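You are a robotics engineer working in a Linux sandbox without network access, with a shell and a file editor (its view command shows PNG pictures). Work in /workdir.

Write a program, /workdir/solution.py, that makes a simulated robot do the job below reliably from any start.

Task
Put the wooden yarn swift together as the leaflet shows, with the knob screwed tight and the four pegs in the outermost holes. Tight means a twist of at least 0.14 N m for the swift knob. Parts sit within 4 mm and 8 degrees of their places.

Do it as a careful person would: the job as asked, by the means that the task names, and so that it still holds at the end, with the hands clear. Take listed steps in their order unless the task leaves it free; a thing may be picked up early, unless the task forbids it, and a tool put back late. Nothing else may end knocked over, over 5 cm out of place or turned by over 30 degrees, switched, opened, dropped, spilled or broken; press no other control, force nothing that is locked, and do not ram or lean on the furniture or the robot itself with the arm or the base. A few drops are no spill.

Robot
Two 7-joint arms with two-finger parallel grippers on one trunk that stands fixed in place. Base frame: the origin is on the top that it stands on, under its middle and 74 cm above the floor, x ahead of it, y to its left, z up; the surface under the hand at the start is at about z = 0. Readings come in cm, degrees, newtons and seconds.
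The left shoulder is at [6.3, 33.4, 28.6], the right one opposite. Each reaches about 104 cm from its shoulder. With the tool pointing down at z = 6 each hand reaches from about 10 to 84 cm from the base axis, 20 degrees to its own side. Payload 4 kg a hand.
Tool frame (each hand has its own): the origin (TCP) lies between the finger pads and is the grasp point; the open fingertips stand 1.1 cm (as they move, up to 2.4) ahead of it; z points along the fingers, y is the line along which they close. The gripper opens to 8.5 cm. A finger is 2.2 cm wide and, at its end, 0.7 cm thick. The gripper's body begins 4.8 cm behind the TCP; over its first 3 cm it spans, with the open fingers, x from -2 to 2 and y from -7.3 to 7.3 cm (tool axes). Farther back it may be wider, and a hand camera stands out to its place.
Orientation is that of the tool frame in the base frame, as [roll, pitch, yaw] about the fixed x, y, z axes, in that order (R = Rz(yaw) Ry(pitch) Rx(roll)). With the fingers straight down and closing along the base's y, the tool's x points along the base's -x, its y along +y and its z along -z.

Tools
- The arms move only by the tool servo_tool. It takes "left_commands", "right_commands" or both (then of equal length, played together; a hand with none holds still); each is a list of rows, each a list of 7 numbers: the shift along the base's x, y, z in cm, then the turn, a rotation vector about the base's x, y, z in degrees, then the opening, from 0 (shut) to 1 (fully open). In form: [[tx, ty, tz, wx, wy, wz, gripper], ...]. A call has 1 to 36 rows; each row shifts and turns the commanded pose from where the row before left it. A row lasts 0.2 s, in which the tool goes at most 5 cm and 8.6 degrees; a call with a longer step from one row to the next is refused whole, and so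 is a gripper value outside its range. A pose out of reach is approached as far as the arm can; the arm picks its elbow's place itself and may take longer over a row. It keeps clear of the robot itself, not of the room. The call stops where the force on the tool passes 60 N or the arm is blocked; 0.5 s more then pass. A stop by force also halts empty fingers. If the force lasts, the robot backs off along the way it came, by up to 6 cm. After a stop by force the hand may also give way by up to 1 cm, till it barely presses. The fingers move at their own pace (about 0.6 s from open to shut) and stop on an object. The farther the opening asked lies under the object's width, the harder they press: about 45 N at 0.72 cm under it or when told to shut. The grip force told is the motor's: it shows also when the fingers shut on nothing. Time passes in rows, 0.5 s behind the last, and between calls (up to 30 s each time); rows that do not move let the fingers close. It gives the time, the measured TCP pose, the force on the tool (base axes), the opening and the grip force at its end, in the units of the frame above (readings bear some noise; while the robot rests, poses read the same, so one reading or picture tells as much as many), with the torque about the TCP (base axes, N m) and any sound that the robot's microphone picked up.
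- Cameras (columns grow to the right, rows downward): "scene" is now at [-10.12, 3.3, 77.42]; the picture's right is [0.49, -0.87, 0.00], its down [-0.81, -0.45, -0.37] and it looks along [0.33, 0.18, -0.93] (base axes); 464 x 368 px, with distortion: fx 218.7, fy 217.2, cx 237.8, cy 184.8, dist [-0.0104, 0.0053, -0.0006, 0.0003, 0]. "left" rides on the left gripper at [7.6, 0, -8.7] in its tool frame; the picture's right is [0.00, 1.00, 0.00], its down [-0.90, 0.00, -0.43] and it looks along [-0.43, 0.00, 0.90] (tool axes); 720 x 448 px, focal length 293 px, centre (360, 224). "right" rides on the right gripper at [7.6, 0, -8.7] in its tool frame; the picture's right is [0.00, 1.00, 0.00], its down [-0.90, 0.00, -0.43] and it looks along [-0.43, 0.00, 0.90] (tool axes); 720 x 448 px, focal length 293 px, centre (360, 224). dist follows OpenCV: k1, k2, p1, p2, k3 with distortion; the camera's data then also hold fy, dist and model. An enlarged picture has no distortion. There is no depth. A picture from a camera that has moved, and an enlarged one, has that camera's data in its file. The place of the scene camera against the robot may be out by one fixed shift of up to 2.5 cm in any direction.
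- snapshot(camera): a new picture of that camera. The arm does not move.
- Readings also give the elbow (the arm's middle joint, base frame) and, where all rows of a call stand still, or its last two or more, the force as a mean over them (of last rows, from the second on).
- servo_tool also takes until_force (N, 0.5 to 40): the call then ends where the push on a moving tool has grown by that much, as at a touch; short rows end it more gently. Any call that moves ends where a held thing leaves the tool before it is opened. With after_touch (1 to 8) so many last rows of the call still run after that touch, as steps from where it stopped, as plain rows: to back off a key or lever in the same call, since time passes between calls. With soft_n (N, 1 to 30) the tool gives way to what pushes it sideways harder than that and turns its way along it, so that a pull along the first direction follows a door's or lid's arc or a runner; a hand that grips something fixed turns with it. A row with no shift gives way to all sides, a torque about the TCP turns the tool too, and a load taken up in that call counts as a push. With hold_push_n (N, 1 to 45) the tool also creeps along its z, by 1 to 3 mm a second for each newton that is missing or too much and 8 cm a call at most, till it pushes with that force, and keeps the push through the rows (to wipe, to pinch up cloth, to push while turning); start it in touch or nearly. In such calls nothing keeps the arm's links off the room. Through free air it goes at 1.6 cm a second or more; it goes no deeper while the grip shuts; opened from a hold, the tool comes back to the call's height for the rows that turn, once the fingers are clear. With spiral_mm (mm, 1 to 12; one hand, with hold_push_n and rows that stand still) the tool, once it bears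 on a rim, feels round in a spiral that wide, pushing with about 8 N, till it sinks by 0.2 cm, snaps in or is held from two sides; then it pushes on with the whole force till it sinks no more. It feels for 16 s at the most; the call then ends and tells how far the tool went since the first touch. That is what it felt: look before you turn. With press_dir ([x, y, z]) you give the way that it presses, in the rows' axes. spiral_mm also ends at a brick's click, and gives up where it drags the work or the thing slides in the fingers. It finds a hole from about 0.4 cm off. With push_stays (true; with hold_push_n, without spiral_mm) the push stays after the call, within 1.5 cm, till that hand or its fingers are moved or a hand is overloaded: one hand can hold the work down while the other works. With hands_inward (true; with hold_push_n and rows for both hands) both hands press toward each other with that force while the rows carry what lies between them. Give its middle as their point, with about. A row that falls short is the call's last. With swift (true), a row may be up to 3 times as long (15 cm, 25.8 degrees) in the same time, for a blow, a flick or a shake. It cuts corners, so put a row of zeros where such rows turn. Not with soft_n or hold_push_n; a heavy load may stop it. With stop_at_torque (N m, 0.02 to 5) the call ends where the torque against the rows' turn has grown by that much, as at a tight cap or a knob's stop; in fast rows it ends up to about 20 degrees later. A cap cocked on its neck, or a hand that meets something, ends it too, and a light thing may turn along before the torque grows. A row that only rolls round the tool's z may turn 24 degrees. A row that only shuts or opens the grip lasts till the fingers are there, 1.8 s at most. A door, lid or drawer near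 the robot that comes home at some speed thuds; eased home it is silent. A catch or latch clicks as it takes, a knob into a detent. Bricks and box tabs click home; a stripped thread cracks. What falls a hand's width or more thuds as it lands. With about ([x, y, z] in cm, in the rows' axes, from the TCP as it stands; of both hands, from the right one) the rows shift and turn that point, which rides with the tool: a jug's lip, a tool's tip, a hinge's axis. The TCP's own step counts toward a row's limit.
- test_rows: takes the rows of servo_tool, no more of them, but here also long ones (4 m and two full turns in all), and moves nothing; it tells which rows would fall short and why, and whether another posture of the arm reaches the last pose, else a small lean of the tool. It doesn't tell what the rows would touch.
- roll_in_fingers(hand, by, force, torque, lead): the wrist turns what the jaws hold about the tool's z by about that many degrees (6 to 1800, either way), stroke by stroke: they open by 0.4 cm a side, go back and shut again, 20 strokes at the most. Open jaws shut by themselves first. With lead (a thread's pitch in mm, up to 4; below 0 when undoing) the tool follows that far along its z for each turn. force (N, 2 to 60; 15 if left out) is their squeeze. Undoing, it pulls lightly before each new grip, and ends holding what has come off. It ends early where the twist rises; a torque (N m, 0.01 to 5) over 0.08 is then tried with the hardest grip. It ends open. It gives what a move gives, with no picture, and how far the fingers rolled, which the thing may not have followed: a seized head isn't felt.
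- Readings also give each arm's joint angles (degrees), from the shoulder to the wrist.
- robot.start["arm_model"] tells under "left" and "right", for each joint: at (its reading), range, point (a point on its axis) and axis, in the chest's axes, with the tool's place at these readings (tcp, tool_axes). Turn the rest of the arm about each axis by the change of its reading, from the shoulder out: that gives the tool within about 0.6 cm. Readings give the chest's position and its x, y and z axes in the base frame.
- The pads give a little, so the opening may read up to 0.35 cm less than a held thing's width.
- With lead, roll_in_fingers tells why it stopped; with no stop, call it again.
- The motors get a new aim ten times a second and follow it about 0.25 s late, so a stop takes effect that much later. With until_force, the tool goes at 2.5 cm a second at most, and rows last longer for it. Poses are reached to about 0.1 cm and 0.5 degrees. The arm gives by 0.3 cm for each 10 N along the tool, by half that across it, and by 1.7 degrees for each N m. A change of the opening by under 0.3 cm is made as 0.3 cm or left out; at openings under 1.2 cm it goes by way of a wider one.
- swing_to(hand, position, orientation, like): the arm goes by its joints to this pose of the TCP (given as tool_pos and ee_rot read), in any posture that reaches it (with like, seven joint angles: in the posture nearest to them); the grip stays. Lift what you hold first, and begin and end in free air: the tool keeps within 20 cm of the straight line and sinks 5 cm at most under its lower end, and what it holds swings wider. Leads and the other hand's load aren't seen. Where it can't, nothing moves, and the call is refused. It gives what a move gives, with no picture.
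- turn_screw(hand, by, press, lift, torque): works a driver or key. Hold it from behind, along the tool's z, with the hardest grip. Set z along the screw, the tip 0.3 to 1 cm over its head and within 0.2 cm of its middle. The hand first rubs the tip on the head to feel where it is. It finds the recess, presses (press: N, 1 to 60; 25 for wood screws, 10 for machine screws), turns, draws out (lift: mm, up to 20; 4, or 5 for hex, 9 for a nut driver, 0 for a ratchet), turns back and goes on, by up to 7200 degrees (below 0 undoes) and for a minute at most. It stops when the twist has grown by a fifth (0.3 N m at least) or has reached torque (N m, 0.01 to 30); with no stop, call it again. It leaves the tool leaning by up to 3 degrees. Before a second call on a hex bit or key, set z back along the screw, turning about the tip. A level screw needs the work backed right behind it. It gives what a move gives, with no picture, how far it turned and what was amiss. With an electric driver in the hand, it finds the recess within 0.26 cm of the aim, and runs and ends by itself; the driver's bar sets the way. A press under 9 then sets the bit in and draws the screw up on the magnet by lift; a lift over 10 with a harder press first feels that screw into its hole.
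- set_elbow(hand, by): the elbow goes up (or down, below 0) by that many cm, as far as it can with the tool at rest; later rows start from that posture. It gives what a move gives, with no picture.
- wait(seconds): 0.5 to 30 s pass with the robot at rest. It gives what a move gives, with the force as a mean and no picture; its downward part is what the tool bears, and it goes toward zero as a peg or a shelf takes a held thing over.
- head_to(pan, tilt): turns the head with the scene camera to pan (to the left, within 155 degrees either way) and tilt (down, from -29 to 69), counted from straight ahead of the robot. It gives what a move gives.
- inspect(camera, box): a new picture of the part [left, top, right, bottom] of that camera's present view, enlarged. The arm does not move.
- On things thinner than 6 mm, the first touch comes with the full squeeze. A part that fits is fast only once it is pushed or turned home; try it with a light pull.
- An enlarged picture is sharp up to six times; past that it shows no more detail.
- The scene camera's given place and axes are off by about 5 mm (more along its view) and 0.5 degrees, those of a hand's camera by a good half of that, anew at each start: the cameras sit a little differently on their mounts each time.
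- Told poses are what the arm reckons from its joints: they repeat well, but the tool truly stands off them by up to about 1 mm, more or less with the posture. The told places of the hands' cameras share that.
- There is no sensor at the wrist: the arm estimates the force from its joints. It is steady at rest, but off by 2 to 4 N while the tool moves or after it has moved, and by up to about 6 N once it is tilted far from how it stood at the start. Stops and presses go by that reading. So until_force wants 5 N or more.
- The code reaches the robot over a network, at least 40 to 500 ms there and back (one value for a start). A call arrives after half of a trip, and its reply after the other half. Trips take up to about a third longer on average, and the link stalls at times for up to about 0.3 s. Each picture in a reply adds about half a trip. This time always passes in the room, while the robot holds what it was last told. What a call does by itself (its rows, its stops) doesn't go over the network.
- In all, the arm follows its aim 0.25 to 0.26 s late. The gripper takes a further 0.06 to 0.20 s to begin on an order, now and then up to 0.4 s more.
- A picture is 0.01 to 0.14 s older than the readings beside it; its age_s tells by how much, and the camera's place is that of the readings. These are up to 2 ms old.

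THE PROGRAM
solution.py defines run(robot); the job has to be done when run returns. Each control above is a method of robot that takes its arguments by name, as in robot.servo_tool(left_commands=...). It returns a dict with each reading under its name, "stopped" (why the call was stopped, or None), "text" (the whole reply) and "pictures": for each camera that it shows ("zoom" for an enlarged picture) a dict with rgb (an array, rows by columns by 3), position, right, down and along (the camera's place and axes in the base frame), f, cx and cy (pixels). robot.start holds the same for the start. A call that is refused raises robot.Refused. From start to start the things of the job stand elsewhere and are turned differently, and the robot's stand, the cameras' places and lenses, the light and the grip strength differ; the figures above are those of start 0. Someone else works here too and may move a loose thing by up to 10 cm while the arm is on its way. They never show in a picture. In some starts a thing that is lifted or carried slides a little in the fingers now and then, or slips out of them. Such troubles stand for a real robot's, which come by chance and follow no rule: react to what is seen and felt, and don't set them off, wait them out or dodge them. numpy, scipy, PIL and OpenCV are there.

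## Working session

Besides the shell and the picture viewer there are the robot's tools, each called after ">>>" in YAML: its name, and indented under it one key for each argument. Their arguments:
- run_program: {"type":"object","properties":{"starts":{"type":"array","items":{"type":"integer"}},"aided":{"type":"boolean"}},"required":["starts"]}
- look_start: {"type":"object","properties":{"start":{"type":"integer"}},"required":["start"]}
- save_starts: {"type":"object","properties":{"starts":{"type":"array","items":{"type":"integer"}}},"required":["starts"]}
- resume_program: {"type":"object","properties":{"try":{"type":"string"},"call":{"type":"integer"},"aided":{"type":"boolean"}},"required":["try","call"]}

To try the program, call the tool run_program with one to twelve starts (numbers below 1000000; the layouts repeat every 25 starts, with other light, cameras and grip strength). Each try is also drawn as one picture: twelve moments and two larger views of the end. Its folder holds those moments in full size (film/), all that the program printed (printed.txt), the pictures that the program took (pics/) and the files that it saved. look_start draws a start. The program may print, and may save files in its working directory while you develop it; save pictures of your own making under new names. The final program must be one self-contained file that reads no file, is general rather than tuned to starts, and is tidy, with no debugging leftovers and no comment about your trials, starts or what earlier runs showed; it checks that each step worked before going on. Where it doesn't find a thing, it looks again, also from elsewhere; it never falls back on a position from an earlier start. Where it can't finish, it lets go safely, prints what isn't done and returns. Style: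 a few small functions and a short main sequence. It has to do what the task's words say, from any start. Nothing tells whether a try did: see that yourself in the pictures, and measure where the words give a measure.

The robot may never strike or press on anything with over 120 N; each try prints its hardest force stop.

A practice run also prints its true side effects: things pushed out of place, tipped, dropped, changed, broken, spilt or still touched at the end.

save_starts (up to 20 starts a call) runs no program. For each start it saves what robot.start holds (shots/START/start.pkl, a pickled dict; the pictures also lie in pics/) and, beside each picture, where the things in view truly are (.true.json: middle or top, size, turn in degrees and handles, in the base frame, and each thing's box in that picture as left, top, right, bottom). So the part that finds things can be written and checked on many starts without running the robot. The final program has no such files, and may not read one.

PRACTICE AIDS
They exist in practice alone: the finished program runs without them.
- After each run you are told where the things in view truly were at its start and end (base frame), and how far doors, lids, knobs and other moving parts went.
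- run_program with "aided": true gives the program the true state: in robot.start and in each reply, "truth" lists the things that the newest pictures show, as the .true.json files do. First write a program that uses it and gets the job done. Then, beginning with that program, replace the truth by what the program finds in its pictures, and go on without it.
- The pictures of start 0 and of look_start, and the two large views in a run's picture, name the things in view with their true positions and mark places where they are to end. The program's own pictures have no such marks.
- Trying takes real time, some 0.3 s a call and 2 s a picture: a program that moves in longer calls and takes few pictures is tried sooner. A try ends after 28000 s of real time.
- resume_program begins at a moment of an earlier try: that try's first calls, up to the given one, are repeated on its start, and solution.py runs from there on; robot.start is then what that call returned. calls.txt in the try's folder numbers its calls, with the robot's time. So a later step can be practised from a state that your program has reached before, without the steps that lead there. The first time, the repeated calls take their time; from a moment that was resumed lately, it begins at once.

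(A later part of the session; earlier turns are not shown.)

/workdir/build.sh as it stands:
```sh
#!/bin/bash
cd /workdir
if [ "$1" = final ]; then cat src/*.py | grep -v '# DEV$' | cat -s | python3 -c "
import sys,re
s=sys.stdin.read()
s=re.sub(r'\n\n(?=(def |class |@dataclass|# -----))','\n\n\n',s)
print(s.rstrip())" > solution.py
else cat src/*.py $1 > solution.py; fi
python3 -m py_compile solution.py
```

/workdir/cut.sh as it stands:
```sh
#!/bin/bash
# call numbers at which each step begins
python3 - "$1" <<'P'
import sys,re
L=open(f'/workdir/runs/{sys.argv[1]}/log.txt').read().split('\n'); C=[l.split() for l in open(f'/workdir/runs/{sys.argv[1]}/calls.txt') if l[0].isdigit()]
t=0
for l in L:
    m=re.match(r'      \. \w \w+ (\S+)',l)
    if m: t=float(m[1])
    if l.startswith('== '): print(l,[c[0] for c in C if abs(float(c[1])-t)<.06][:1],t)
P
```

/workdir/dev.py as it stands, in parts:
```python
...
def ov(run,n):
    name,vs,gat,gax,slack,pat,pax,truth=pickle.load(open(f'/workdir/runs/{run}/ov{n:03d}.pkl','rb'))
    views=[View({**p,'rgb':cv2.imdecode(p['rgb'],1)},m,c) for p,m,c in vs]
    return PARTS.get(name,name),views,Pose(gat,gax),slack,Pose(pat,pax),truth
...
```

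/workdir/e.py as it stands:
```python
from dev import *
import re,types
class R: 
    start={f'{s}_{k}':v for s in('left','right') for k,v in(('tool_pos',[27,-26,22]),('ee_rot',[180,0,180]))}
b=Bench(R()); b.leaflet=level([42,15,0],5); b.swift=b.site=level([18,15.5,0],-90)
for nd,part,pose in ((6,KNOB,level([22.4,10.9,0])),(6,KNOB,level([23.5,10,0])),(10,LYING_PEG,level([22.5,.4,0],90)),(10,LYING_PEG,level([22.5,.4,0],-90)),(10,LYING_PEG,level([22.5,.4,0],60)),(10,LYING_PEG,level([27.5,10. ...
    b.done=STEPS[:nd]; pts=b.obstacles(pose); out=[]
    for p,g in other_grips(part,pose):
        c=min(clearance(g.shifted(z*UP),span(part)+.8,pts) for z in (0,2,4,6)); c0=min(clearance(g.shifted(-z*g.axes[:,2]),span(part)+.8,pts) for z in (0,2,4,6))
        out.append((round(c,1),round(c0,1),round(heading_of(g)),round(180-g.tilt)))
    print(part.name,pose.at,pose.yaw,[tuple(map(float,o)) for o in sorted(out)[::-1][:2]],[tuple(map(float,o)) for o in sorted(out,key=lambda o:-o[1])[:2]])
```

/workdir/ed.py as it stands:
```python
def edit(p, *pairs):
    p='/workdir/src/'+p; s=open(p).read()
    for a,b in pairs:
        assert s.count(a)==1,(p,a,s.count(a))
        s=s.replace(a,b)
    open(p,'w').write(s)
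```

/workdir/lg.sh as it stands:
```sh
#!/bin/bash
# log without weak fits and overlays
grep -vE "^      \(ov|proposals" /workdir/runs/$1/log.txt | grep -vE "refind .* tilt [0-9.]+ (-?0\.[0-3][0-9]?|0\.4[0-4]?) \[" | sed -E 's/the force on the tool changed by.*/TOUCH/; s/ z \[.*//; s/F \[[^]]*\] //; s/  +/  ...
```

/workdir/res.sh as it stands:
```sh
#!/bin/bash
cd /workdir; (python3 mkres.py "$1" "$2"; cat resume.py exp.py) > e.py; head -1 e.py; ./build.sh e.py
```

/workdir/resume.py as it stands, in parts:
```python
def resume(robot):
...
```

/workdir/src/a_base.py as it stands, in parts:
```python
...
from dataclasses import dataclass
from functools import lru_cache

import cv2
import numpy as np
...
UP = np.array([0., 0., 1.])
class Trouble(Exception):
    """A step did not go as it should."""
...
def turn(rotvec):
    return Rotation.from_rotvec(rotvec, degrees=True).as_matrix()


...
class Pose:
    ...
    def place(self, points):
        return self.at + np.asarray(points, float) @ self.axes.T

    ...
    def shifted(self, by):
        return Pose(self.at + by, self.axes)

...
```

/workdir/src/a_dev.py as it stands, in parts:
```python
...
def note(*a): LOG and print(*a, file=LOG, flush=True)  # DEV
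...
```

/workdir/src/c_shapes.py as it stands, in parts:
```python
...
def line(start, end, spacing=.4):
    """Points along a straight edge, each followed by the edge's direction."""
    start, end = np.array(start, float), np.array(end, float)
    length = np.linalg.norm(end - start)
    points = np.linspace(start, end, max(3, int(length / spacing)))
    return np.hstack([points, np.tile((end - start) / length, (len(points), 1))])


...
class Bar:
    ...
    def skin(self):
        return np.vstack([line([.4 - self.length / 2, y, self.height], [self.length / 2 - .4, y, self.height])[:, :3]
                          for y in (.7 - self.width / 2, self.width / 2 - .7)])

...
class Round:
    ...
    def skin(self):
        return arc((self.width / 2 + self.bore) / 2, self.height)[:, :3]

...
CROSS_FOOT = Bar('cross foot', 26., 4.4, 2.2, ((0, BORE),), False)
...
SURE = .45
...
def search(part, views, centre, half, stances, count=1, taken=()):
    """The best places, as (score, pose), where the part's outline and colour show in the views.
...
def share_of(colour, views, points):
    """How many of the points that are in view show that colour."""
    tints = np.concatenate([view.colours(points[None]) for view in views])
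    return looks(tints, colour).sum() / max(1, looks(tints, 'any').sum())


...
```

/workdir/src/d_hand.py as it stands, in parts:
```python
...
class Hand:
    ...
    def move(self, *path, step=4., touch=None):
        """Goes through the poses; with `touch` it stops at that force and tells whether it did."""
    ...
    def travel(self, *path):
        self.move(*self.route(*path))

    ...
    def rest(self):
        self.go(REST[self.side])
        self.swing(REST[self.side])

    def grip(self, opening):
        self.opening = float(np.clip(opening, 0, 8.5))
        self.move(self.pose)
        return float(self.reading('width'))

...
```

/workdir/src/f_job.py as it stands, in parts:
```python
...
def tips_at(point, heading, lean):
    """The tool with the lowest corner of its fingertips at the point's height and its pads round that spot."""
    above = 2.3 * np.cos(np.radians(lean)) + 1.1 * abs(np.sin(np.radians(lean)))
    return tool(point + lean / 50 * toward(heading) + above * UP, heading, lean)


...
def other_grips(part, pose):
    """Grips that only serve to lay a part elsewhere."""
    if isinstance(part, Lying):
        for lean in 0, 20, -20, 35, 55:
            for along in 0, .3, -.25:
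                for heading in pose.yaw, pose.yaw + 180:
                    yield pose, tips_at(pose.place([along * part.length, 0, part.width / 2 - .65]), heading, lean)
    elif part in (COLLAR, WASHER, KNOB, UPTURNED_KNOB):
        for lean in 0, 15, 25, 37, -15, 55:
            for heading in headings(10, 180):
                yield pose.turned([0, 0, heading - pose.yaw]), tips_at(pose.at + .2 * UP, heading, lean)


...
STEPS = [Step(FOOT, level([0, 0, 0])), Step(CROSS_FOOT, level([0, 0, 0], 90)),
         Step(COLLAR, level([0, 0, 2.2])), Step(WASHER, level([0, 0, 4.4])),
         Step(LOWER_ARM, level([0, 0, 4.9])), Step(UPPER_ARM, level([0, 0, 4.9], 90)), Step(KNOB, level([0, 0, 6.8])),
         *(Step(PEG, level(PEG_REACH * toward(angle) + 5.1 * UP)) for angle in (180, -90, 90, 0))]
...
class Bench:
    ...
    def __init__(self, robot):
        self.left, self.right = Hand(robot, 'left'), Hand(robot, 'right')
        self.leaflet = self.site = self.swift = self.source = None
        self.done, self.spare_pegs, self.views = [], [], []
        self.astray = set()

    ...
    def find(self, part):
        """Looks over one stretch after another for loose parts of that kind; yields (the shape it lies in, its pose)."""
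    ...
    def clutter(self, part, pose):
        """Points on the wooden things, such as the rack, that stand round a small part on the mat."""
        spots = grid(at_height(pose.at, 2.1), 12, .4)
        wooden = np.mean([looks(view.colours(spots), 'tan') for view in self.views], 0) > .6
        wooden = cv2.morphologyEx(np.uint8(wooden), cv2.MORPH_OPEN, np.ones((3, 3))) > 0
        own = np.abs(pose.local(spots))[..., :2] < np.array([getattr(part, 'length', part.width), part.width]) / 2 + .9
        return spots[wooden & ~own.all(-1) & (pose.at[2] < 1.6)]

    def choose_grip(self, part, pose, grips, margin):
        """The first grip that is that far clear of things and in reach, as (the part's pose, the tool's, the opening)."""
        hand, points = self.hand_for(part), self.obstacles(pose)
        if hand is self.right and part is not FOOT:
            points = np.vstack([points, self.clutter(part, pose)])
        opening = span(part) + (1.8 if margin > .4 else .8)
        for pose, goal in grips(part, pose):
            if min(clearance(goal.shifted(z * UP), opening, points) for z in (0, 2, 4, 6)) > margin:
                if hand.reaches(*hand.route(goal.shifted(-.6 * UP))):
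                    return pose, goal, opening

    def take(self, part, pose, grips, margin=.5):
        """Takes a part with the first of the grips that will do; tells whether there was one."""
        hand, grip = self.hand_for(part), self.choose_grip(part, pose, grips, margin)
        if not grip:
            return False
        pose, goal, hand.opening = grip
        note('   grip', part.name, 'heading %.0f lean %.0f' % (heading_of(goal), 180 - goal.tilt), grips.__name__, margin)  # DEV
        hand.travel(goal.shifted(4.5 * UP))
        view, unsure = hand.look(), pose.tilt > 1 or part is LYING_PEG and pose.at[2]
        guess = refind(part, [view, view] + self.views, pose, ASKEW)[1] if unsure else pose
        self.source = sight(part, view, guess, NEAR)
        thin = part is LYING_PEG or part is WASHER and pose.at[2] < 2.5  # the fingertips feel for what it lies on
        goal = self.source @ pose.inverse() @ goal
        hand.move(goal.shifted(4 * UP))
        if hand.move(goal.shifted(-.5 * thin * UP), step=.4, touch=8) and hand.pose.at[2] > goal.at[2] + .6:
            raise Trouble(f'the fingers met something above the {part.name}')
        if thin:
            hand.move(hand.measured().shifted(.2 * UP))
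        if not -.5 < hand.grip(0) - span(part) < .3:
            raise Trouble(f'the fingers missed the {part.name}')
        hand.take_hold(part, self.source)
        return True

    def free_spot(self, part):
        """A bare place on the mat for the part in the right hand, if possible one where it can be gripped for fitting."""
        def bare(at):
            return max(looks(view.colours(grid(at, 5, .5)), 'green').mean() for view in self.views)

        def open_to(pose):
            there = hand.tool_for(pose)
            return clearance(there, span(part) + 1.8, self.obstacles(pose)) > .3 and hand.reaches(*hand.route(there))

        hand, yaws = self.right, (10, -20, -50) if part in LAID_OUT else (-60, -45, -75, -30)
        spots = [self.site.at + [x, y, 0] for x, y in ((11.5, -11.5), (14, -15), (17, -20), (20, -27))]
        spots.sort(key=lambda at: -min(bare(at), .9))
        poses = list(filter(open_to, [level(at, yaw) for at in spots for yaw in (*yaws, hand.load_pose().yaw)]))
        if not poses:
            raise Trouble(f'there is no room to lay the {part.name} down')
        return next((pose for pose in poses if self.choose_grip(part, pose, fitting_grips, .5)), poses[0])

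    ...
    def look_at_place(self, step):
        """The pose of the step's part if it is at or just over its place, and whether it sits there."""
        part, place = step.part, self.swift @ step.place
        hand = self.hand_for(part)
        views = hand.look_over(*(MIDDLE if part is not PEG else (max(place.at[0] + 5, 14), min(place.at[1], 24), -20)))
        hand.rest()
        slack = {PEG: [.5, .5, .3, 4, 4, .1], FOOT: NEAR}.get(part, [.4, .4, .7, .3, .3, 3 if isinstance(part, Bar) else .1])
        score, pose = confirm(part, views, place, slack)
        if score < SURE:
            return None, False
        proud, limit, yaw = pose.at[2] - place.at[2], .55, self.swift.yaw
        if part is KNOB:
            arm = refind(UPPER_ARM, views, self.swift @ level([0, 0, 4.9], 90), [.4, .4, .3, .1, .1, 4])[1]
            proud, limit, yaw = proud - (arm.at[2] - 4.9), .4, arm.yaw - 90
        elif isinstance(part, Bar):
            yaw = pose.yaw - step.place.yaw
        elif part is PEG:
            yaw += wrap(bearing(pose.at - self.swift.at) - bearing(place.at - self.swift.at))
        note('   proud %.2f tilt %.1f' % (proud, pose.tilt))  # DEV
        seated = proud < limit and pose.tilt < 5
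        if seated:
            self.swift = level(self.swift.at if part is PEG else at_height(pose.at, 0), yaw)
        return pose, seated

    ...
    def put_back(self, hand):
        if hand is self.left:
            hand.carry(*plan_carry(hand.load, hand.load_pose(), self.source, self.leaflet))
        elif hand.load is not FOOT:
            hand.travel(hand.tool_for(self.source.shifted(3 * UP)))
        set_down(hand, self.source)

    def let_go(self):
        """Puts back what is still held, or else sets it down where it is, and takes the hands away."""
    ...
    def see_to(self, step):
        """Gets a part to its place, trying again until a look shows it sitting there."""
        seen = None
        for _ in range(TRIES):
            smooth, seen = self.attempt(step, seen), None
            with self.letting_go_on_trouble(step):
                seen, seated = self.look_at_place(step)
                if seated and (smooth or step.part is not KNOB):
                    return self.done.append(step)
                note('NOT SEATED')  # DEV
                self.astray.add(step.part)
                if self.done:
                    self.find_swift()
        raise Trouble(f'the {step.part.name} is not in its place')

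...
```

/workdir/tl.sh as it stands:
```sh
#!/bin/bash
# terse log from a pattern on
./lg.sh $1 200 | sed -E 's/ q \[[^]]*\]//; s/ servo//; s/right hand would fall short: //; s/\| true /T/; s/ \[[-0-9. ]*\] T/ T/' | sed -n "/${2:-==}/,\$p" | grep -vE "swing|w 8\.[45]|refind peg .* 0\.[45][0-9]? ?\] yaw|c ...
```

```bash
cd /workdir; ./cut.sh 046_start404; cat mkres.py resume.py; cat exp.py; ./cut.sh 046_start407;  ./tl.sh 046_start407 "DROPPING" 150 | head -70
```

```text
== swift foot ['22'] 46.8
== cross foot ['48'] 82.2
== cross foot ['80'] 125.4
== cross foot ['116'] 179.5
== cross foot ['152'] 234.5
# usage: mkres.py RUN LINE_REGEX -> prints STATE for resume.py (state as of the first log line that matches)
import sys,re,numpy as np
run,upto=sys.argv[1],sys.argv[2]
L=open(f'runs/{run}/log.txt').read().split('\n')
L=L[:[i for i,l in enumerate(L) if re.search(upto,l)][0]]
vec=lambda s:[float(x) for x in s.split()]
S={'fitted':[]}; cur=None; last={}
for l in L+['== end']:
    m=re.match(r'(left|right) mount \[(.*?)\]',l)
    if m: S[m[1]]=vec(m[2])
    m=re.match(r'found leaflet \[(.*?)\] yaw (\S+)',l)
    if m: S['leaflet']=(vec(m[1]),float(m[2]))
    m=re.match(r'   refind ([a-z ]+) \[(.*?)\] yaw (\S+)',l)
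    if m: last[m[1]]=(vec(m[2]),float(m[3]))
    if l=='NOT SEATED': cur=None
    if l.startswith('== '):
        if cur: S['fitted'].append((cur,*last[cur]))
        if cur=='knob': S['arms']=last['upper arm']
        cur=l[3:]
print('STATE =',S)

def resume(robot):
    robot.start = robot.wait(seconds=.5)
    b = Bench(robot)
    parts = {p.name: p for p in (FOOT, CROSS_FOOT, LOWER_ARM, UPPER_ARM, COLLAR, WASHER, KNOB, PEG)}
    for h in (b.left, b.right):
        h.opening = 0 if h.reading('gripper_force') > 10 else float(h.reading('width'))
        h.mount = np.array(STATE[h.side]); h.cast = colour_cast([h.look().picture])
    b.leaflet = level(*STATE['leaflet'])
    b.site = level([np.clip(room(b.leaflet, np.array([26., 15.5, 5.])) + 4, 16, 18), 15.5, 0], -90); b.swift = b.site
    b.done = STEPS[:len(STATE['fitted'])]
    if b.done: b.swift = level(at_height([at for n, at, y in STATE['fitted'] if n != 'peg'][-1], 0), STATE['arms'][1] - 90 if 'arms' in STATE else STATE['fitted'][0][2])
    if len(b.done) > 6: b.right.clear_height = 20.5
    return b
def text(r): return ' | '.join(l for l in r['text'].split('\n') if not l.startswith(('left_', 'chest', 'head', 'right_elbow', 'right_joint', 'truth')))[:900]

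def go_on(robot, count=99):
    bench = resume(robot)
    try:
        bench.let_go()
        for step in STEPS[len(bench.done):][:count]: bench.see_to(step)
    except Trouble as trouble:
        note('GAVE UP', trouble); bench.let_go()

def run(robot):
    bench = resume(robot)
    global TRIES
    TRIES = 4
    hand = bench.right
    try:
        if robot.start['clock'] > 420:
            bench.astray.add(KNOB); bench.find_swift(); bench.see_to(STEPS[6]); return
        bench.pick_up(KNOB); at = bench.lay_aside(KNOB)
        UPTURNED_KNOB.height, UPTURNED_KNOB.bore = 1.8, .4
        assert bench.take(UPTURNED_KNOB, at, fitting_grips); bench.tip_over(hand)
        UPTURNED_KNOB.height, UPTURNED_KNOB.bore = 1.3, 1.
        bench.astray.add(KNOB)
        shape, pose = next(bench.find(KNOB)); note('GAVE', shape.name, pose.at, pose.yaw)
        if shape is LYING_KNOB:
            assert bench.take(shape, pose.shifted(-.5 * pose.axes[:, 0] * -1).turned([0, 0, 180]), fitting_grips); bench.tip_over(hand)
        hand.rest()
        bench.see_to(STEPS[6])
    except Trouble as trouble: note('GAVE UP', trouble); bench.let_go()
== swift foot ['22'] 34.3
== cross foot ['48'] 70.9
== collar ['80'] 124.6
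== washer ['114'] 176.9
== lower arm ['152'] 233.5
== lower arm ['186'] 291.8
== lower arm ['236'] 410.2
== lower arm ['286'] 529.5
 DROPPING lower arm
 . l 261.1 [25.29 27.83 14.89] w 0.0 
TROUBLE left hand: the lower arm slipped out
 . l 266.8 [28.04 56.12 22.03] w 0.0 
NOT SEATED
 refind cross foot [18.01 15.19 0.12] yaw 0.4 tilt 0.3 0.65 T[17.9, 15.3, 3.9] yaw -90.0 tilt 0
== lower arm
 refind lower arm [19.53 55.59 0.8 ] yaw -0.5 tilt 0.0 0.77 T[19.4, 55.6, 1.7] yaw -1.0 tilt 180
 refind lower arm [19.1 55.74 0.02] yaw -0.7 tilt 0.0 0.47 T[19.4, 55.6, 1.7] yaw -1.0 tilt 180
 refind lower arm [19.46 55.58 0.81] yaw -0.6 tilt 1.1 0.79 T[19.4, 55.6, 1.7] yaw -1.0 tilt 180
 refind lower arm [19.46 55.6 0.8 ] yaw -0.3 tilt 0.0 0.78 T[19.4, 55.6, 1.7] yaw -1.0 tilt 180
 refind lower arm [19.11 56.15 0.01] yaw -0.2 tilt 0.0 0.53 T[19.4, 55.6, 1.7] yaw -1.0 tilt 180
 refind lower arm [19.44 55.63 0.76] yaw -0.5 tilt 0.4 0.79 T[19.4, 55.6, 1.7] yaw -1.0 tilt 180
 refind lower arm [19.52 55.58 0.81] yaw -0.4 tilt 0.0 0.78 T[19.4, 55.6, 1.7] yaw -1.0 tilt 180
 refind lower arm [19.64 56.04 0. ] yaw -0.5 tilt 0.0 0.55 T[19.4, 55.6, 1.7] yaw -1.0 tilt 180
 refind lower arm [19.51 55.28 2.2 ] yaw -0.5 tilt 0.0 0.46 T[19.4, 55.6, 1.7] yaw -1.0 tilt 180
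 refind lower arm [19.52 55.55 0.84] yaw -0.5 tilt 0.6 0.78 T[19.4, 55.6, 1.7] yaw -1.0 tilt 180
TROUBLE no lower arm is seen where it can be gripped
NOT SEATED
 refind cross foot [18.01 15.17 0.11] yaw 0.0 tilt 1.2 0.64 T[17.9, 15.3, 3.9] yaw -90.0 tilt 0
== lower arm
 refind lower arm [19.5 55.62 0.81] yaw -0.5 tilt 0.0 0.76 T[19.4, 55.6, 1.7] yaw -1.0 tilt 180
 refind lower arm [19.09 55.76 0.02] yaw -0.6 tilt 0.0 0.48 T[19.4, 55.6, 1.7] yaw -1.0 tilt 180
 refind lower arm [19.42 55.6 0.8 ] yaw -0.5 tilt 1.2 0.81 T[19.4, 55.6, 1.7] yaw -1.0 tilt 180
 refind lower arm [19.5 55.63 0.8 ] yaw -0.3 tilt 0.0 0.82 T[19.4, 55.6, 1.7] yaw -1.0 tilt 180
 refind lower arm [19.15 56.16 0.01] yaw -0.2 tilt 0.0 0.51 T[19.4, 55.6, 1.7] yaw -1.0 tilt 180
 refind lower arm [19.49 55.61 0.82] yaw -0.6 tilt 0.5 0.83 T[19.4, 55.6, 1.7] yaw -1.0 tilt 180
 refind lower arm [19.48 55.6 0.8 ] yaw -0.4 tilt 0.0 0.74 T[19.4, 55.6, 1.7] yaw -1.0 tilt 180
 refind lower arm [19.61 56.06 0. ] yaw -0.5 tilt 0.0 0.53 T[19.4, 55.6, 1.7] yaw -1.0 tilt 180
 refind lower arm [19.51 55.58 0.88] yaw -0.5 tilt 0.4 0.75 T[19.4, 55.6, 1.7] yaw -1.0 tilt 180
TROUBLE no lower arm is seen where it can be gripped
NOT SEATED
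 refind cross foot [18.09 15.18 0.1 ] yaw 0.0 tilt 1.2 0.65 T[17.9, 15.3, 3.9] yaw -90.0 tilt 0
== lower arm
 refind lower arm [19.52 55.62 0.81] yaw -0.5 tilt 0.0 0.79 T[19.4, 55.6, 1.7] yaw -1.0 tilt 180
 refind lower arm [19.89 55.75 0.01] yaw -0.7 tilt 0.0 0.45 T[19.4, 55.6, 1.7] yaw -1.0 tilt 180
 refind lower arm [19.44 55.6 0.82] yaw -0.6 tilt 0.8 0.8 T[19.4, 55.6, 1.7] yaw -1.0 tilt 180
 refind lower arm [19.5 55.63 0.79] yaw -0.3 tilt 0.0 0.78 T[19.4, 55.6, 1.7] yaw -1.0 tilt 180
 refind lower arm [19.17 56.17 0.01] yaw -0.2 tilt 0.0 0.54 T[19.4, 55.6, 1.7] yaw -1.0 tilt 180
 refind lower arm [19.45 55.67 0.71] yaw -0.5 tilt 0.3 0.79 T[19.4, 55.6, 1.7] yaw -1.0 tilt 180
 refind lower arm [19.51 55.59 0.81] yaw -0.3 tilt 0.0 0.77 T[19.4, 55.6, 1.7] yaw -1.0 tilt 180
 refind lower arm [19.63 56.05 0. ] yaw -0.4 tilt 0.0 0.54 T[19.4, 55.6, 1.7] yaw -1.0 tilt 180
 refind lower arm [19.49 55.29 2.2 ] yaw -0.5 tilt 0.0 0.46 T[19.4, 55.6, 1.7] yaw -1.0 tilt 180
 refind lower arm [19.51 55.57 0.84] yaw -0.4 tilt 0.3 0.78 T[19.4, 55.6, 1.7] yaw -1.0 tilt 180
TROUBLE no lower arm is seen where it can be gripped
NOT SEATED
 refind cross foot [18.04 15.21 0.13] yaw 0.3 tilt 0.6 0.65 T[17.9, 15.3, 3.9] yaw -90.0 tilt 0
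```

```bash
cd /workdir; grep -n "proposals lower" runs/046_start407/log.txt | head -6 | cut -c1-260; grep -n "ov0" runs/046_start407/log.txt | sed -n 20,50p | tr '\n' ' '; ls runs/046_start407/film; cat > exp.py <<'P'

def run(robot):
    bench = resume(robot)
    hand = bench.left
    hand.rest()
    shape, pose = next(bench.find(CROSS_FOOT))
    for side in (-1, 1):
        note('side', side, share_of('red', bench.views, pose.place(line([2, side * 3.5, 2], [8, side * 3.5, 2])[:, :3])))
    for along, force in (4.9, 6), (-2, 12):
        hand.opening = 2.
        top = tips_at(pose.place([along, 0, CROSS_FOOT.height]), pose.yaw, 22)
        hand.travel(top.shifted(2 * UP))
        hand.move(top.shifted(-1 * UP), step=.2, touch=force)
        hand.move(hand.pose.shifted(-1.5 * pose.axes[:, 1]), step=.3)
        hand.move(hand.pose.shifted(4 * UP))
        hand.rest()
        shape, pose = next(bench.find(CROSS_FOOT))
P
./res.sh 046_start404 "NOT SEATED"
```

```text
205:   proposals lower arm [(0.67, array([19.57, 55.68,  0.8 ])), (0.54, array([19.57, 49.08,  0.8 ])), (0.13, array([39.77, 55.68,  0.  ]))]
249:   proposals lower arm [(0.76, array([19.62, 55.53,  0.8 ])), (0.38, array([22.22, 34.53,  0.8 ])), (0.14, array([-0.98, 55.73,  0.  ]))]
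261:   proposals lower arm [(0.67, array([19.4 , 55.53,  0.8 ])), (0.16, array([22.4 , 51.53,  6.7 ])), (0.15, array([22.2 , 33.73,  2.2 ]))]
273:   proposals lower arm [(0.31, array([23.08, 33.85,  0.8 ])), (0.12, array([24.08, 28.25,  6.7 ])), (0.12, array([17.48, 21.85,  0.  ]))]
285:   proposals lower arm [(0.45, array([19.56, 55.52,  0.8 ])), (0.36, array([23.56, 32.92,  0.  ])), (0.15, array([39.56, 55.72,  0.  ]))]
326:   proposals lower arm [(0.75, array([19.43, 55.53,  0.8 ])), (0.38, array([22.23, 34.53,  0.8 ])), (0.14, array([-0.97, 55.73,  0.  ]))]
126:      (ov019) 128:      (ov020) 146:      (ov021) 154:      (ov022) 156:      (ov023) 159:      (ov024) 161:      (ov025) 163:      (ov026) 165:      (ov027) 169:      (ov028) 176:      (ov029) 178:      (ov030) 200:      (ov031) 207:      (ov032) 209:      (ov033) 211:      (ov034) 213:      (ov035) 217:      (ov036) 235:      (ov037) 241:      (ov038) 251:      (ov039) 253:      (ov040) 255:      (ov041) 257:      (ov042) 263:      (ov043) 265:      (ov044) 267:      (ov045) 269:      (ov046) 275:      (ov047) 277:      (ov048) 279:      (ov049) 00_0s.png
01_24s.png
02_57s.png
03_82s.png
04_108s.png
05_138s.png
06_186s.png
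07_234s.png
08_292s.png
09_382s.png
10_529s.png
11_657s.png
STATE = {'fitted': [('swift foot', [17.9, 15.65, 0.01], -89.9), ('cross foot', [17.45, 16.44, -0.55], 0.0)], 'left': [0.09, 0.08, 0.48, -0.36, -0.25, -0.26], 'right': [0.36, 0.22, -0.36, 0.37, -0.22, -0.3], 'leaflet': ([40.2, 17.2, 0.0], -5.0)}
```

>>> resume_program:
  try: "046_start404"
  call: 80
  aided: true

```text
start 404: the program ran to its end; ended at 174 s after 35 calls; force stops 0; side effects: none; picture: runs/047_start404/film.png
truly, at the start (base frame, cm): swift foot middle [15.6, 14.3, 3.9], turned -82.0 degrees; cross foot middle [18.1, 44.8, 1.9], turned 5.0 degrees; swift arm middle [17.4, 51.7, 1.7], turned 5.0 degrees; swift arm middle [16.9, 58.3, 1.7], turned 5.0 degrees; wooden collar middle [8.6, -10.6, 3.2], turned -87.0 degrees; nylon washer middle [10.0, -18.5, 3.2], turned -87.0 degrees; yarn peg middle [21.1, -9.9, 5.6], turned -87.0 degrees; yarn peg middle [26.6, -9.6, 5.6], turned -87.0 degrees; yarn peg middle [21.5, -17.9, 5.6], turned -87.0 degrees; yarn peg middle [27.0, -17.6, 5.6], turned -87.0 degrees; swift knob middle [15.1, -10.7, 3.0], turned -87.0 degrees; yarn swift leaflet middle [49.5, 15.7, 13.3], turned -95.0 degrees; peg rack board middle [17.3, -14.1, 1.5], turned -87.0 degrees
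truly, at the end (base frame, cm): swift foot middle [18.0, 15.5, 3.9], turned -90.0 degrees; cross foot middle [20.1, 47.0, 1.9], turned 4.0 degrees; swift arm middle [17.4, 51.7, 1.7], turned 5.0 degrees; swift arm middle [16.9, 58.3, 1.7], turned 5.0 degrees; wooden collar middle [8.6, -10.6, 3.2], turned -87.0 degrees; nylon washer middle [10.0, -18.5, 3.2], turned -87.0 degrees; yarn peg middle [21.1, -9.9, 5.6], turned -87.0 degrees; yarn peg middle [26.6, -9.6, 5.6], turned -87.0 degrees; yarn peg middle [21.5, -17.9, 5.6], turned -87.0 degrees; yarn peg middle [27.0, -17.6, 5.6], turned -87.0 degrees; swift knob middle [15.1, -10.7, 3.0], turned -87.0 degrees; long parts board middle [17.5, 51.3, 0.4], turned -85.0 degrees; peg rack board middle [17.3, -14.1, 1.5], turned -87.0 degrees; yellow t-shirt middle [52.1, -42.2, -0.1], its own corners (two of the hem, then the upper outer ends) [[28.9, -25.9, 0.2], [28.9, -59.2, 0.2], [63.3, -60.4, -8.7], [63.6, -17.3, 0.3]], the middle of its top edge [72.4, -42.5, 0.2], 100% lying open
```

```bash
cd /workdir; cut -c1-190 runs/047_start404/log.txt | sed -E 's/ q \[[^]]*\]//'; cat runs/047_start404/printed.txt
```

```text
      . l servo 128.3 [27.98 56.   22.  ] F [ 2.   0.2 -1.1] w 8.53 
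      . l swing 129.2 [27.98 56.   21.99] F [ 2.   0.2 -1.1] w 8.53 
      . l servo 130.9 [26.48 46.01 22.99] F [ 0.5  0.1 -2. ] w 8.53 
      . l servo 132.3 [29.54 54.06 22.97] F [ 1.   0.1 -1.3] w 8.53 
   proposals cross foot [(0.85, array([20.04, 46.99,  0.8 ])), (0.58, array([16.64, 58.39,  0.  ])), (0.48, array([17.64, 51.79,  0.  ]))]
   refind cross foot [20.12 47.03  0.81] yaw 4.1 tilt 0.0 0.82 [0.08 0.04 0.01] | true [20.1, 47.0, 1.9] yaw 4.0 tilt 180 z [0.8, 3.0]
      (ov000)
   refind cross foot [20.32 46.84  0.01] yaw 4.2 tilt 0.0 0.51 [ 0.39 -0.1   0.01] | true [20.1, 47.0, 1.9] yaw 4.0 tilt 180 z [0.8, 3.0]
      (ov001)
   refind cross foot [16.87 58.12  0.8 ] yaw 5.2 tilt 0.0 0.32 [ 0.04 -0.03  0.  ] | true [20.1, 47.0, 1.9] yaw 4.0 tilt 180 z [0.8, 3.0]
      (ov002)
   refind cross foot [16.67 58.32 -0.  ] yaw 5.2 tilt 0.0 0.35 [ 0.03 -0.07 -0.  ] | true [20.1, 47.0, 1.9] yaw 4.0 tilt 180 z [0.8, 3.0]
      (ov003)
side -1 0.0
side 1 1.0
      . l servo 140.3 [25.48 47.36  7.64] F [ 0.7  0.4 -1.8] w 1.95 
      . l servo 143.5 [25.47 47.36  5.66] F [ 0.9 -1.1 -0.1] w 1.95 stopped in row 13 (left hand): the force on the tool changed by as much as was aske
      . l servo 145.1 [25.53 45.89  5.66] F [-0.7  0.4 -1.8] w 1.95 
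      . l servo 146.0 [25.52 45.87  9.65] F [ 1.1  0.7 -1.9] w 1.95 
      . l servo 148.1 [28.01 56.01 21.97] F [1.3 0.5 0.7] w 1.95 
      . l swing 148.9 [28.01 56.   21.97] F [1.3 0.3 0.8] w 1.95 
      . l servo 151.1 [26.53 45.99 23.  ] F [ 0.9  0.1 -0.6] w 8.53 
      . l servo 152.7 [29.48 54.08 23.01] F [ 1.1  1.1 -2.2] w 8.53 
   proposals cross foot [(0.85, array([20.05, 47.02,  0.8 ])), (0.57, array([16.65, 58.42,  0.  ])), (0.49, array([17.65, 51.82,  0.  ]))]
   refind cross foot [20.12 47.02  0.81] yaw 4.1 tilt 0.0 0.8 [0.07 0.   0.01] | true [20.1, 47.0, 1.9] yaw 4.0 tilt 180 z [0.8, 3.0]
      (ov004)
   refind cross foot [19.74 46.8   0.  ] yaw 4.2 tilt 0.0 0.49 [-0.21 -0.18  0.  ] | true [20.1, 47.0, 1.9] yaw 4.0 tilt 180 z [0.8, 3.0]
      (ov005)
   refind cross foot [16.92 58.12  0.8 ] yaw 5.2 tilt 0.0 0.32 [ 0.08 -0.05 -0.  ] | true [20.1, 47.0, 1.9] yaw 4.0 tilt 180 z [0.8, 3.0]
      (ov006)
   refind cross foot [16.65 58.31 -0.  ] yaw 5.2 tilt 0.0 0.34 [ 0.   -0.11 -0.  ] | true [20.1, 47.0, 1.9] yaw 4.0 tilt 180 z [0.8, 3.0]
      (ov007)
      . l servo 161.6 [18.51 46.9   7.56] F [ 0.6  0.8 -2. ] w 2.04 
      . l servo 164.9 [18.6  46.92  5.66] F [ 1.1  2.2 -0.5] w 2.04 stopped in row 13 (left hand): the force on the tool changed by as much as was aske
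      . l servo 166.5 [18.67 45.38  5.66] F [ 0.1  0.9 -1.9] w 2.04 
      . l servo 167.3 [18.65 45.42  9.6 ] F [ 0.   0.6 -0.7] w 2.04 
      . l servo 169.5 [28.01 55.98 22.02] F [ 0.2  1.2 -1.5] w 2.04 
      . l swing 170.3 [27.99 55.98 22.03] F [ 0.1  1.2 -1.5] w 2.04 
      . l servo 172.7 [26.41 45.97 22.97] F [-0.1  0.7 -1.5] w 8.48 
      . l servo 174.1 [29.58 54.05 22.99] F [-0.7  0.6 -1.8] w 8.48 
   proposals cross foot [(0.85, array([20.04, 46.99,  0.8 ])), (0.57, array([16.64, 58.39,  0.  ])), (0.48, array([17.64, 51.79,  0.  ]))]
   refind cross foot [20.12 47.04  0.8 ] yaw 4.2 tilt 0.0 0.8 [0.09 0.04 0.  ] | true [20.1, 47.0, 1.9] yaw 4.0 tilt 180 z [0.8, 3.0]
      (ov008)
   refind cross foot [20.32 46.85  0.01] yaw 4.2 tilt 0.0 0.53 [ 0.39 -0.09  0.01] | true [20.1, 47.0, 1.9] yaw 4.0 tilt 180 z [0.8, 3.0]
      (ov009)
   refind cross foot [16.88 58.12  0.8 ] yaw 5.2 tilt 0.0 0.32 [ 0.05 -0.03  0.  ] | true [20.1, 47.0, 1.9] yaw 4.0 tilt 180 z [0.8, 3.0]
      (ov010)
   refind cross foot [16.64 58.32 -0.  ] yaw 5.2 tilt 0.0 0.34 [ 0.01 -0.07 -0.  ] | true [20.1, 47.0, 1.9] yaw 4.0 tilt 180 z [0.8, 3.0]
      (ov011)
```

View /workdir/runs/046_start407/ov047.jpg

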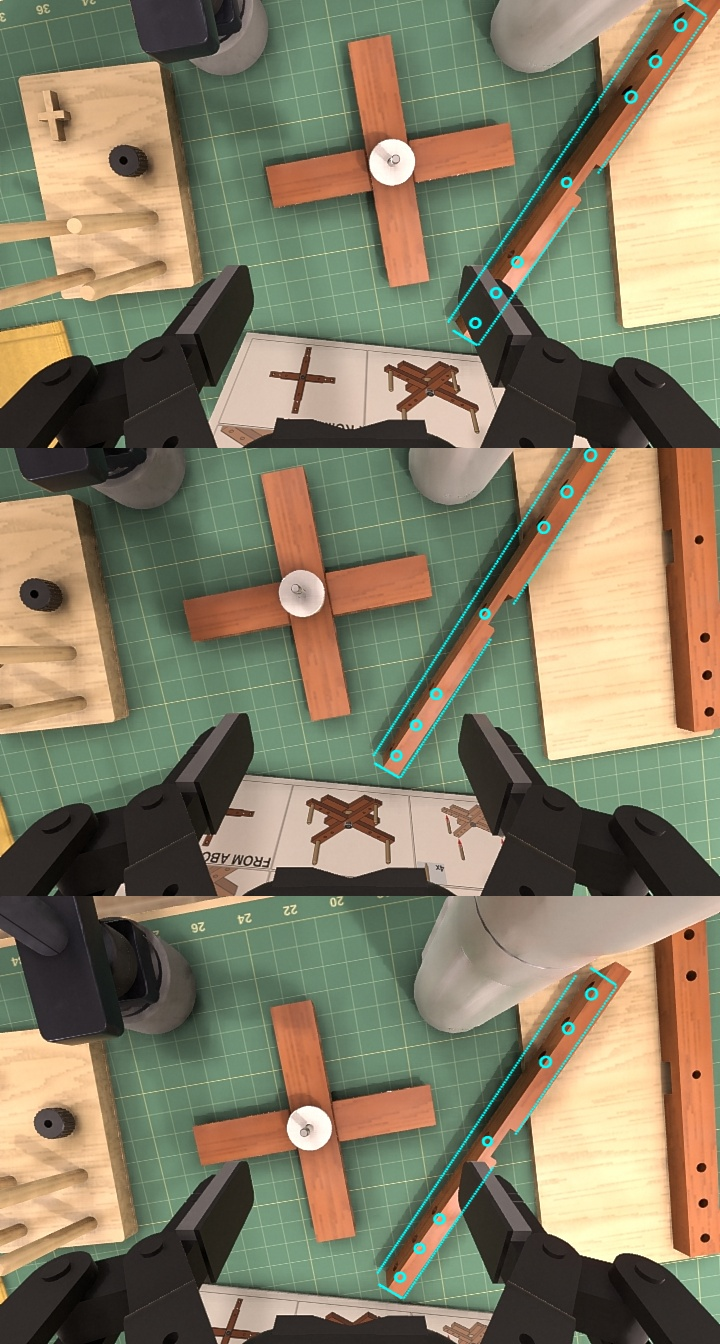

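```bash
cd /workdir; cat > exp.py <<'P'

def run(robot):
    bench = resume(robot)
    hand = bench.left
    hand.rest()
    shape, pose = next(bench.find(CROSS_FOOT))
    for along, deep in (4.9, .3), (4.9, .5):
        hand.opening = 1.
        top = tips_at(pose.place([along, 0, CROSS_FOOT.height]), pose.yaw, 22)
        hand.travel(top.shifted(2 * UP))
        hand.move(top.shifted(-1 * UP), step=.2, touch=6)
        hand.move(hand.pose.shifted(-deep * UP), step=.3)
        hand.move(hand.pose.shifted(-1.5 * pose.axes[:, 1]), step=.3)
        hand.move(hand.pose.shifted(4 * UP))
        hand.rest()
        shape, pose = next(bench.find(CROSS_FOOT))
P
./res.sh 046_start404 "NOT SEATED" >/dev/null
```

```text
(no output)
```

>>> resume_program:
  try: "046_start404"
  call: 80
  aided: true

```text
start 404: the program ran to its end; ended at 176 s after 37 calls; force stops 0; side effects: none; picture: runs/048_start404/film.png
truly, at the start (base frame, cm): swift foot middle [15.6, 14.3, 3.9], turned -82.0 degrees; cross foot middle [18.1, 44.8, 1.9], turned 5.0 degrees; swift arm middle [17.4, 51.7, 1.7], turned 5.0 degrees; swift arm middle [16.9, 58.3, 1.7], turned 5.0 degrees; wooden collar middle [8.6, -10.6, 3.2], turned -87.0 degrees; nylon washer middle [10.0, -18.5, 3.2], turned -87.0 degrees; yarn peg middle [21.1, -9.9, 5.6], turned -87.0 degrees; yarn peg middle [26.6, -9.6, 5.6], turned -87.0 degrees; yarn peg middle [21.5, -17.9, 5.6], turned -87.0 degrees; yarn peg middle [27.0, -17.6, 5.6], turned -87.0 degrees; swift knob middle [15.1, -10.7, 3.0], turned -87.0 degrees; yarn swift leaflet middle [49.5, 15.7, 13.3], turned -95.0 degrees; peg rack board middle [17.3, -14.1, 1.5], turned -87.0 degrees
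truly, at the end (base frame, cm): swift foot middle [18.0, 15.5, 3.9], turned -90.0 degrees; cross foot middle [20.4, 45.5, 1.9], turned 1.0 degrees; swift arm middle [17.4, 51.7, 1.7], turned 5.0 degrees; swift arm middle [16.9, 58.3, 1.7], turned 5.0 degrees; wooden collar middle [8.6, -10.6, 3.2], turned -87.0 degrees; nylon washer middle [10.0, -18.5, 3.2], turned -87.0 degrees; yarn peg middle [21.1, -9.9, 5.6], turned -87.0 degrees; yarn peg middle [26.6, -9.6, 5.6], turned -87.0 degrees; yarn peg middle [21.5, -17.9, 5.6], turned -87.0 degrees; yarn peg middle [27.0, -17.6, 5.6], turned -87.0 degrees; swift knob middle [15.1, -10.7, 3.0], turned -87.0 degrees; long parts board middle [17.5, 51.3, 0.4], turned -85.0 degrees; peg rack board middle [17.3, -14.1, 1.5], turned -87.0 degrees; yellow t-shirt middle [52.1, -42.2, -0.1], its own corners (two of the hem, then the upper outer ends) [[28.9, -25.9, 0.2], [28.9, -59.2, 0.2], [63.3, -60.4, -8.7], [63.6, -17.3, 0.3]], the middle of its top edge [72.4, -42.5, 0.2], 100% lying open
```

```bash
cd /workdir; cut -c1-150 runs/048_start404/log.txt | sed -E 's/ q \[[^]]*\]//' | grep -vE "ov0|w 8\.[45]|proposals|58\.[0-9]+ "
```

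```text
   refind cross foot [20.12 47.03  0.81] yaw 4.2 tilt 0.0 0.81 [ 0.07 -0.01  0.01] | true [20.1, 47.0, 1.9] yaw 4.0 tilt 180 z [0.8, 3.0]
   refind cross foot [20.31 46.85  0.  ] yaw 4.2 tilt 0.0 0.52 [ 0.35 -0.15  0.  ] | true [20.1, 47.0, 1.9] yaw 4.0 tilt 180 z [0.8, 3.0]
      . l servo 140.4 [25.49 47.39  7.54] F [ 0.5 -0.4 -2.4] w 0.92 
      . l servo 143.4 [25.51 47.39  5.67] F [-0.1 -0.1 -0.1] w 0.97 stopped in row 12 (left hand): the force on
      . l servo 144.2 [25.5  47.4   5.67] F [-0.9 -0.6  8.1] w 0.97 
      . l servo 146.0 [25.65 46.11  5.66] F [0.7 4.8 7.5] w 0.97 
      . l servo 146.8 [25.59 45.92  9.42] F [ 0.9 -0.1 -1.9] w 0.92 
      . l servo 149.0 [27.97 55.95 21.85] F [ 1.6  1.  -1.8] w 0.92 
      . l swing 149.8 [28.06 56.   22.  ] F [ 0.1  1.6 -0.4] w 0.92 
   refind cross foot [20.24 46.28  0.81] yaw 2.4 tilt 0.0 0.84 [0.01 0.14 0.01] | true [20.3, 46.2, 1.9] yaw 2.0 tilt 180 z [0.8, 3.0]
   refind cross foot [20.43 46.19  0.  ] yaw 2.1 tilt 0.0 0.51 [0.3  0.13 0.  ] | true [20.3, 46.2, 1.9] yaw 2.0 tilt 180 z [0.8, 3.0]
      . l servo 161.6 [25.48 46.48  7.56] F [ 0.6  0.8 -2.1] w 1.05 
      . l servo 164.8 [25.61 46.49  5.67] F [ 0.7  0.9 -1. ] w 1.05 stopped in row 13 (left hand): the force on
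      . l servo 165.8 [25.6  46.5   5.66] F [-0.7  0.2 12.8] w 1.05 
      . l servo 168.1 [25.73 44.96  5.64] F [ 0.7  1.5 13.3] w 0.97 
      . l servo 168.9 [25.61 44.96  9.21] F [ 0.5  1.  -2. ] w 1.01 
      . l servo 171.1 [27.95 56.03 21.78] F [ 0.2 -0.3 -1.2] w 1.01 
      . l swing 171.9 [28.04 56.03 22.05] F [ 0.1  0.3 -0.9] w 1.01 
   refind cross foot [20.36 45.53  0.8 ] yaw 1.2 tilt 0.0 0.85 [-0.09  0.11  0.  ] | true [20.4, 45.5, 1.9] yaw 1.0 tilt 180 z [0.8, 3.0]
   refind cross foot [20.54 45.42  0.  ] yaw 1.0 tilt 0.0 0.53 [0.19 0.09 0.  ] | true [20.4, 45.5, 1.9] yaw 1.0 tilt 180 z [0.8, 3.0]
   refind cross foot [17.8  51.65  0.8 ] yaw 7.9 tilt 0.0 0.26 [-0.01 -0.1  -0.  ] | true [20.4, 45.5, 1.9] yaw 1.0 tilt 180 z [0.8, 3.0]
   refind cross foot [17.54 51.73 -0.  ] yaw 7.3 tilt 0.0 0.28 [-0.11 -0.09 -0.  ] | true [20.4, 45.5, 1.9] yaw 1.0 tilt 180 z [0.8, 3.0]
```

```bash
cd /workdir; cat > t11.py <<'P'
from dev import *
import re,os
out={}
for f in sorted(glob.glob('runs/04[0-6]_*/log.txt')):
    run=f.split('/')[1]; L=open(f).read().split('\n')
    for i,l in enumerate(L):
        if l.startswith('   proud'):
            j=[k for k in range(i) if '(ov' in L[k]]
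            k=j[-1]
            name=re.match(r'\s+refind ([a-z ]+) \[',L[k-1])[1]
            if name=='upper arm' and 'refind knob' in L[j[-2]-1]: k=j[-2]; name='knob'
            if name not in ('washer','collar','knob','peg'): continue
            part,views,g,s,pose,t=ov(run,int(re.search(r'ov(\d+)',L[k])[1]))
            out.setdefault(name,[]).append((round(share_of(part.colour,views,pose.place(part.skin())),2),float(l.split()[1]),run[4:]))
for k,v in out.items(): print(k,len(v),[(float(a),b,c) for a,b,c in sorted(v)[:7]])
P
python3 t11.py; ./cut.sh 046_start411 | tail -8; ./tl.sh 046_start411 "DROPPING peg" 150 | head -24
```

```text
collar 44 [(0.93, -0.19, 'start305'), (0.95, 0.02, 'start407'), (0.95, 0.08, 'start410'), (0.95, 0.13, 'start202'), (0.95, 0.31, 'start112'), (0.96, -0.09, 'start125'), (0.96, -0.08, 'start402')]
washer 43 [(0.0, -0.44, 'start402'), (1.0, -0.07, 'start108'), (1.0, -0.07, 'start400'), (1.0, -0.06, 'start207'), (1.0, -0.06, 'start307'), (1.0, -0.05, 'start107'), (1.0, -0.05, 'start125')]
knob 41 [(0.0, -0.27, 'start204'), (0.0, -0.26, 'start204'), (0.0, -0.22, 'start204'), (0.0, -0.21, 'start204'), (1.0, -0.21, 'start305'), (1.0, -0.2, 'start308'), (1.0, -0.17, 'start405')]
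peg 206 [(0.5, -0.03, 'start210'), (0.96, -0.18, 'start304'), (0.98, -0.11, 'start304'), (1.0, -0.23, 'start401'), (1.0, -0.22, 'start304'), (1.0, -0.17, 'start304'), (1.0, -0.16, 'start400')]
== peg ['368'] 746.0
== peg ['406'] 797.1
== peg ['439'] 845.2
== peg ['472'] 891.5
== peg ['505'] 935.4
== peg ['562'] 1113.0
== peg ['619'] 1287.0
== peg ['676'] 1467.5
 DROPPING peg
 . r 768.6 [23.94 -7.91 20.42] w 0.0 ('heard', 'thud')
TROUBLE right hand: the peg slipped out
 . r 770.9 [ 26.98 -26.03 22.09] w 0.0 
 . l 773.2 [28. 56.01 21.96] w 0.0 
NOT SEATED
 refind upper arm [17.95 15.65 5.14] yaw 2.6 tilt 0.0 0.68 T[17.9, 15.6, 5.8] yaw -87.0 tilt 0
== peg
 refind peg [ 26.58 -18.55 0. ] yaw -0.0 tilt 0.0 0.49 T[26.5, -18.5, 5.6] yaw -85.0 tilt 0
 refind peg [ 25.8 -10.52 0. ] yaw 0.0 tilt 0.0 0.53 T[25.8, -10.6, 5.6] yaw -85.0 tilt 0
 refind peg [ 20.29 -10.95 0. ] yaw 0.0 tilt 0.0 0.53 T[20.3, -11.1, 5.6] yaw -85.0 tilt 0
 grip peg heading 30 lean 22 fitting_grips 0.5
 . r 808.9 [ 20.67 -10.84 13.58] w 3.45 
 . r 810.2 [ 20.75 -10.75 13.06] w 3.45 
 . r 813.1 [ 20.72 -10.75 9.11] w 3.45 
 . r 814.3 [ 20.73 -10.75 9.12] w 1.59 
 . r 815.6 [ 20.68 -10.78 11.58] w 1.59 
 . r 821.6 [18.41 31.5 18.36] w 1.56 
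 . r 822.5 [18.42 31.45 16.79] w 1.56 
 refind peg [18.15 31.99 8.32] yaw -59.7 tilt 0.6 0.88 T[18.1, 31.9, 13.2] yaw -160.0 tilt 1
 refind peg hole [17.18 33.66 6.7 ] yaw -60.0 tilt 0.0 0.99 [ 0.04 0.03 -0. ] 
 . r 824.4 [17.45 33.19 16.11] w 1.56 
 . r 825.3 [17.38 33.11 15.5 ] w 1.56 
 peg aim error [-0.42 -0.41]
```

```bash
cd /workdir; rm -rf src_old6; cp -r src src_old6; python3 - <<'P'
from ed import edit
edit('f_job.py',
("""        if score < SURE:
            return None, False
""","""        if score < SURE or share_of(part.colour, views, pose.place(part.skin())) < .3:
            return None, False
"""),
("""        for lean in 0, 20, -20, 35, 55:
            for along in 0, .3, -.25:
                for heading in pose.yaw, pose.yaw + 180:
                    yield pose, tips_at(pose.place([along * part.length, 0, part.width / 2 - .65]), heading, lean)
""","""        for roll, lean, along, about in product((0, 15, -15), (0, 20, -20, 35, 55), (0, .3, -.25), (0, 180)):
            tips = pose.place([along * part.length, 0, part.width / 2 - .65])
            yield pose, Pose(tips, turn(roll * pose.axes[:, 0])) @ tips_at(np.zeros(3), pose.yaw + about, lean)
"""),
("""        self.done, self.spare_pegs, self.views = [], [], []
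""","""        self.done, self.spare_pegs, self.snags, self.views = [], [], [], []
"""),
("""            points = np.vstack([points, self.clutter(part, pose)])
""","""            points = np.vstack([points, self.clutter(part, pose), *self.snags])
"""),
("""            raise Trouble(f'the fingers met something above the {part.name}')
""","""            if hand is self.left:
                self.drag_clear(part, goal)
            else:
                self.snags += [hand.pose.place([0, side * (hand.opening / 2 + .3), 2.4]) for side in (-1, 1)]
            raise Trouble(f'the fingers met something beside the {part.name}')
"""),
("""    def free_spot(self, part):
""","""    def drag_clear(self, bar, grip):
        \"\"\"Presses the shut left fingertips on a bar where it is gripped and draws it away from its neighbour.\"\"\"
        beside = [line([2, y, 2], [8, y, 2])[:, :3] for y in (-bar.width / 2 - 1.3, bar.width / 2 + 1.3)]
        wood = [share_of('red', self.views, self.source.place(points)) for points in beside]
        hand, away = self.left, np.sign(wood[0] - wood[1]) * self.source.axes[:, 1]
        hand.move(grip.shifted(4 * UP))
        hand.grip(0)
        hand.move(grip.shifted(3 * UP - .6 * away))
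        if hand.move(hand.pose.shifted(-2 * UP), step=.2, touch=6):
            pressing = hand.pose.shifted(-.3 * UP)
            hand.move(pressing, pressing.shifted(3 * away), pressing.shifted(3 * away + 2 * UP), step=.3)

    def free_spot(self, part):
"""),
("""        seen = None
        for _ in range(TRIES):
""","""        seen, self.snags = None, []
        for _ in range(TRIES):
"""))
edit('a_base.py',("from functools import lru_cache\n","from functools import lru_cache\nfrom itertools import product\n"))
P
cat > exp.py <<'P'

def run(robot):
    bench = resume(robot)
    global TRIES
    TRIES = 3
    try:
        bench.done = STEPS[:1]; bench.swift = bench.site
        bench.left.rest()
        bench.see_to(STEPS[1])
    except Trouble as trouble: note('GAVE UP', trouble); bench.let_go()
P
./res.sh 046_start404 "NOT SEATED" >/dev/null; grep -n "fallen peg" runs/046_start411/log.txt | head -8 | cut -c1-200
```

```text
705:   proposals fallen peg [(0.64, array([23.21, -1.17,  1.  ])), (0.49, array([  5.81, -13.77,   2.1 ])), (0.46, array([ 27.61, -11.97,   2.1 ])), (0.45, array([ 17.61, -17.77,   1.  ])), (0.4, arra
706:   refind fallen peg [23.06 -1.05 -0.  ] yaw 76.8 tilt 0.0 0.64 [-0.16 -0.21 -0.  ] | true [23.0, -1.1, 0.8] yaw -13.0 tilt 90 z [-0.3, 1.9]
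708:   refind fallen peg [23.14 -1.24  1.  ] yaw 76.7 tilt 0.0 0.59 [-0.07 -0.07 -0.  ] | true [23.0, -1.1, 0.8] yaw -13.0 tilt 90 z [-0.3, 1.9]
710:   refind fallen peg [23.26 -1.37  2.1 ] yaw 76.1 tilt 0.0 0.48 [ 0.07  0.15 -0.  ] | true [23.0, -1.1, 0.8] yaw -13.0 tilt 90 z [-0.3, 1.9]
712:   refind fallen peg [23.42  0.52 -0.  ] yaw -102.9 tilt 0.0 0.57 [-0.    0.02 -0.  ] | true [23.0, -1.1, 0.8] yaw -13.0 tilt 90 z [-0.3, 1.9]
714:   refind fallen peg [23.03 -1.1   0.18] yaw 77.0 tilt 0.6 0.68 [-0.03 -0.05  0.18] | true [23.0, -1.1, 0.8] yaw -13.0 tilt 90 z [-0.3, 1.9]
716:   refind fallen peg [  4.66 -13.93   0.  ] yaw 95.0 tilt 0.0 0.35 [0.07 0.03 0.  ] | true [16.6, -15.4, 1.5] yaw -85.0 tilt 0 z [0.0, 2.9]
718:   refind fallen peg [  5.25 -13.88   1.  ] yaw 95.0 tilt 0.0 0.46 [ 0.08 -0.01 -0.  ] | true [16.6, -15.4, 1.5] yaw -85.0 tilt 0 z [0.0, 2.9]
```

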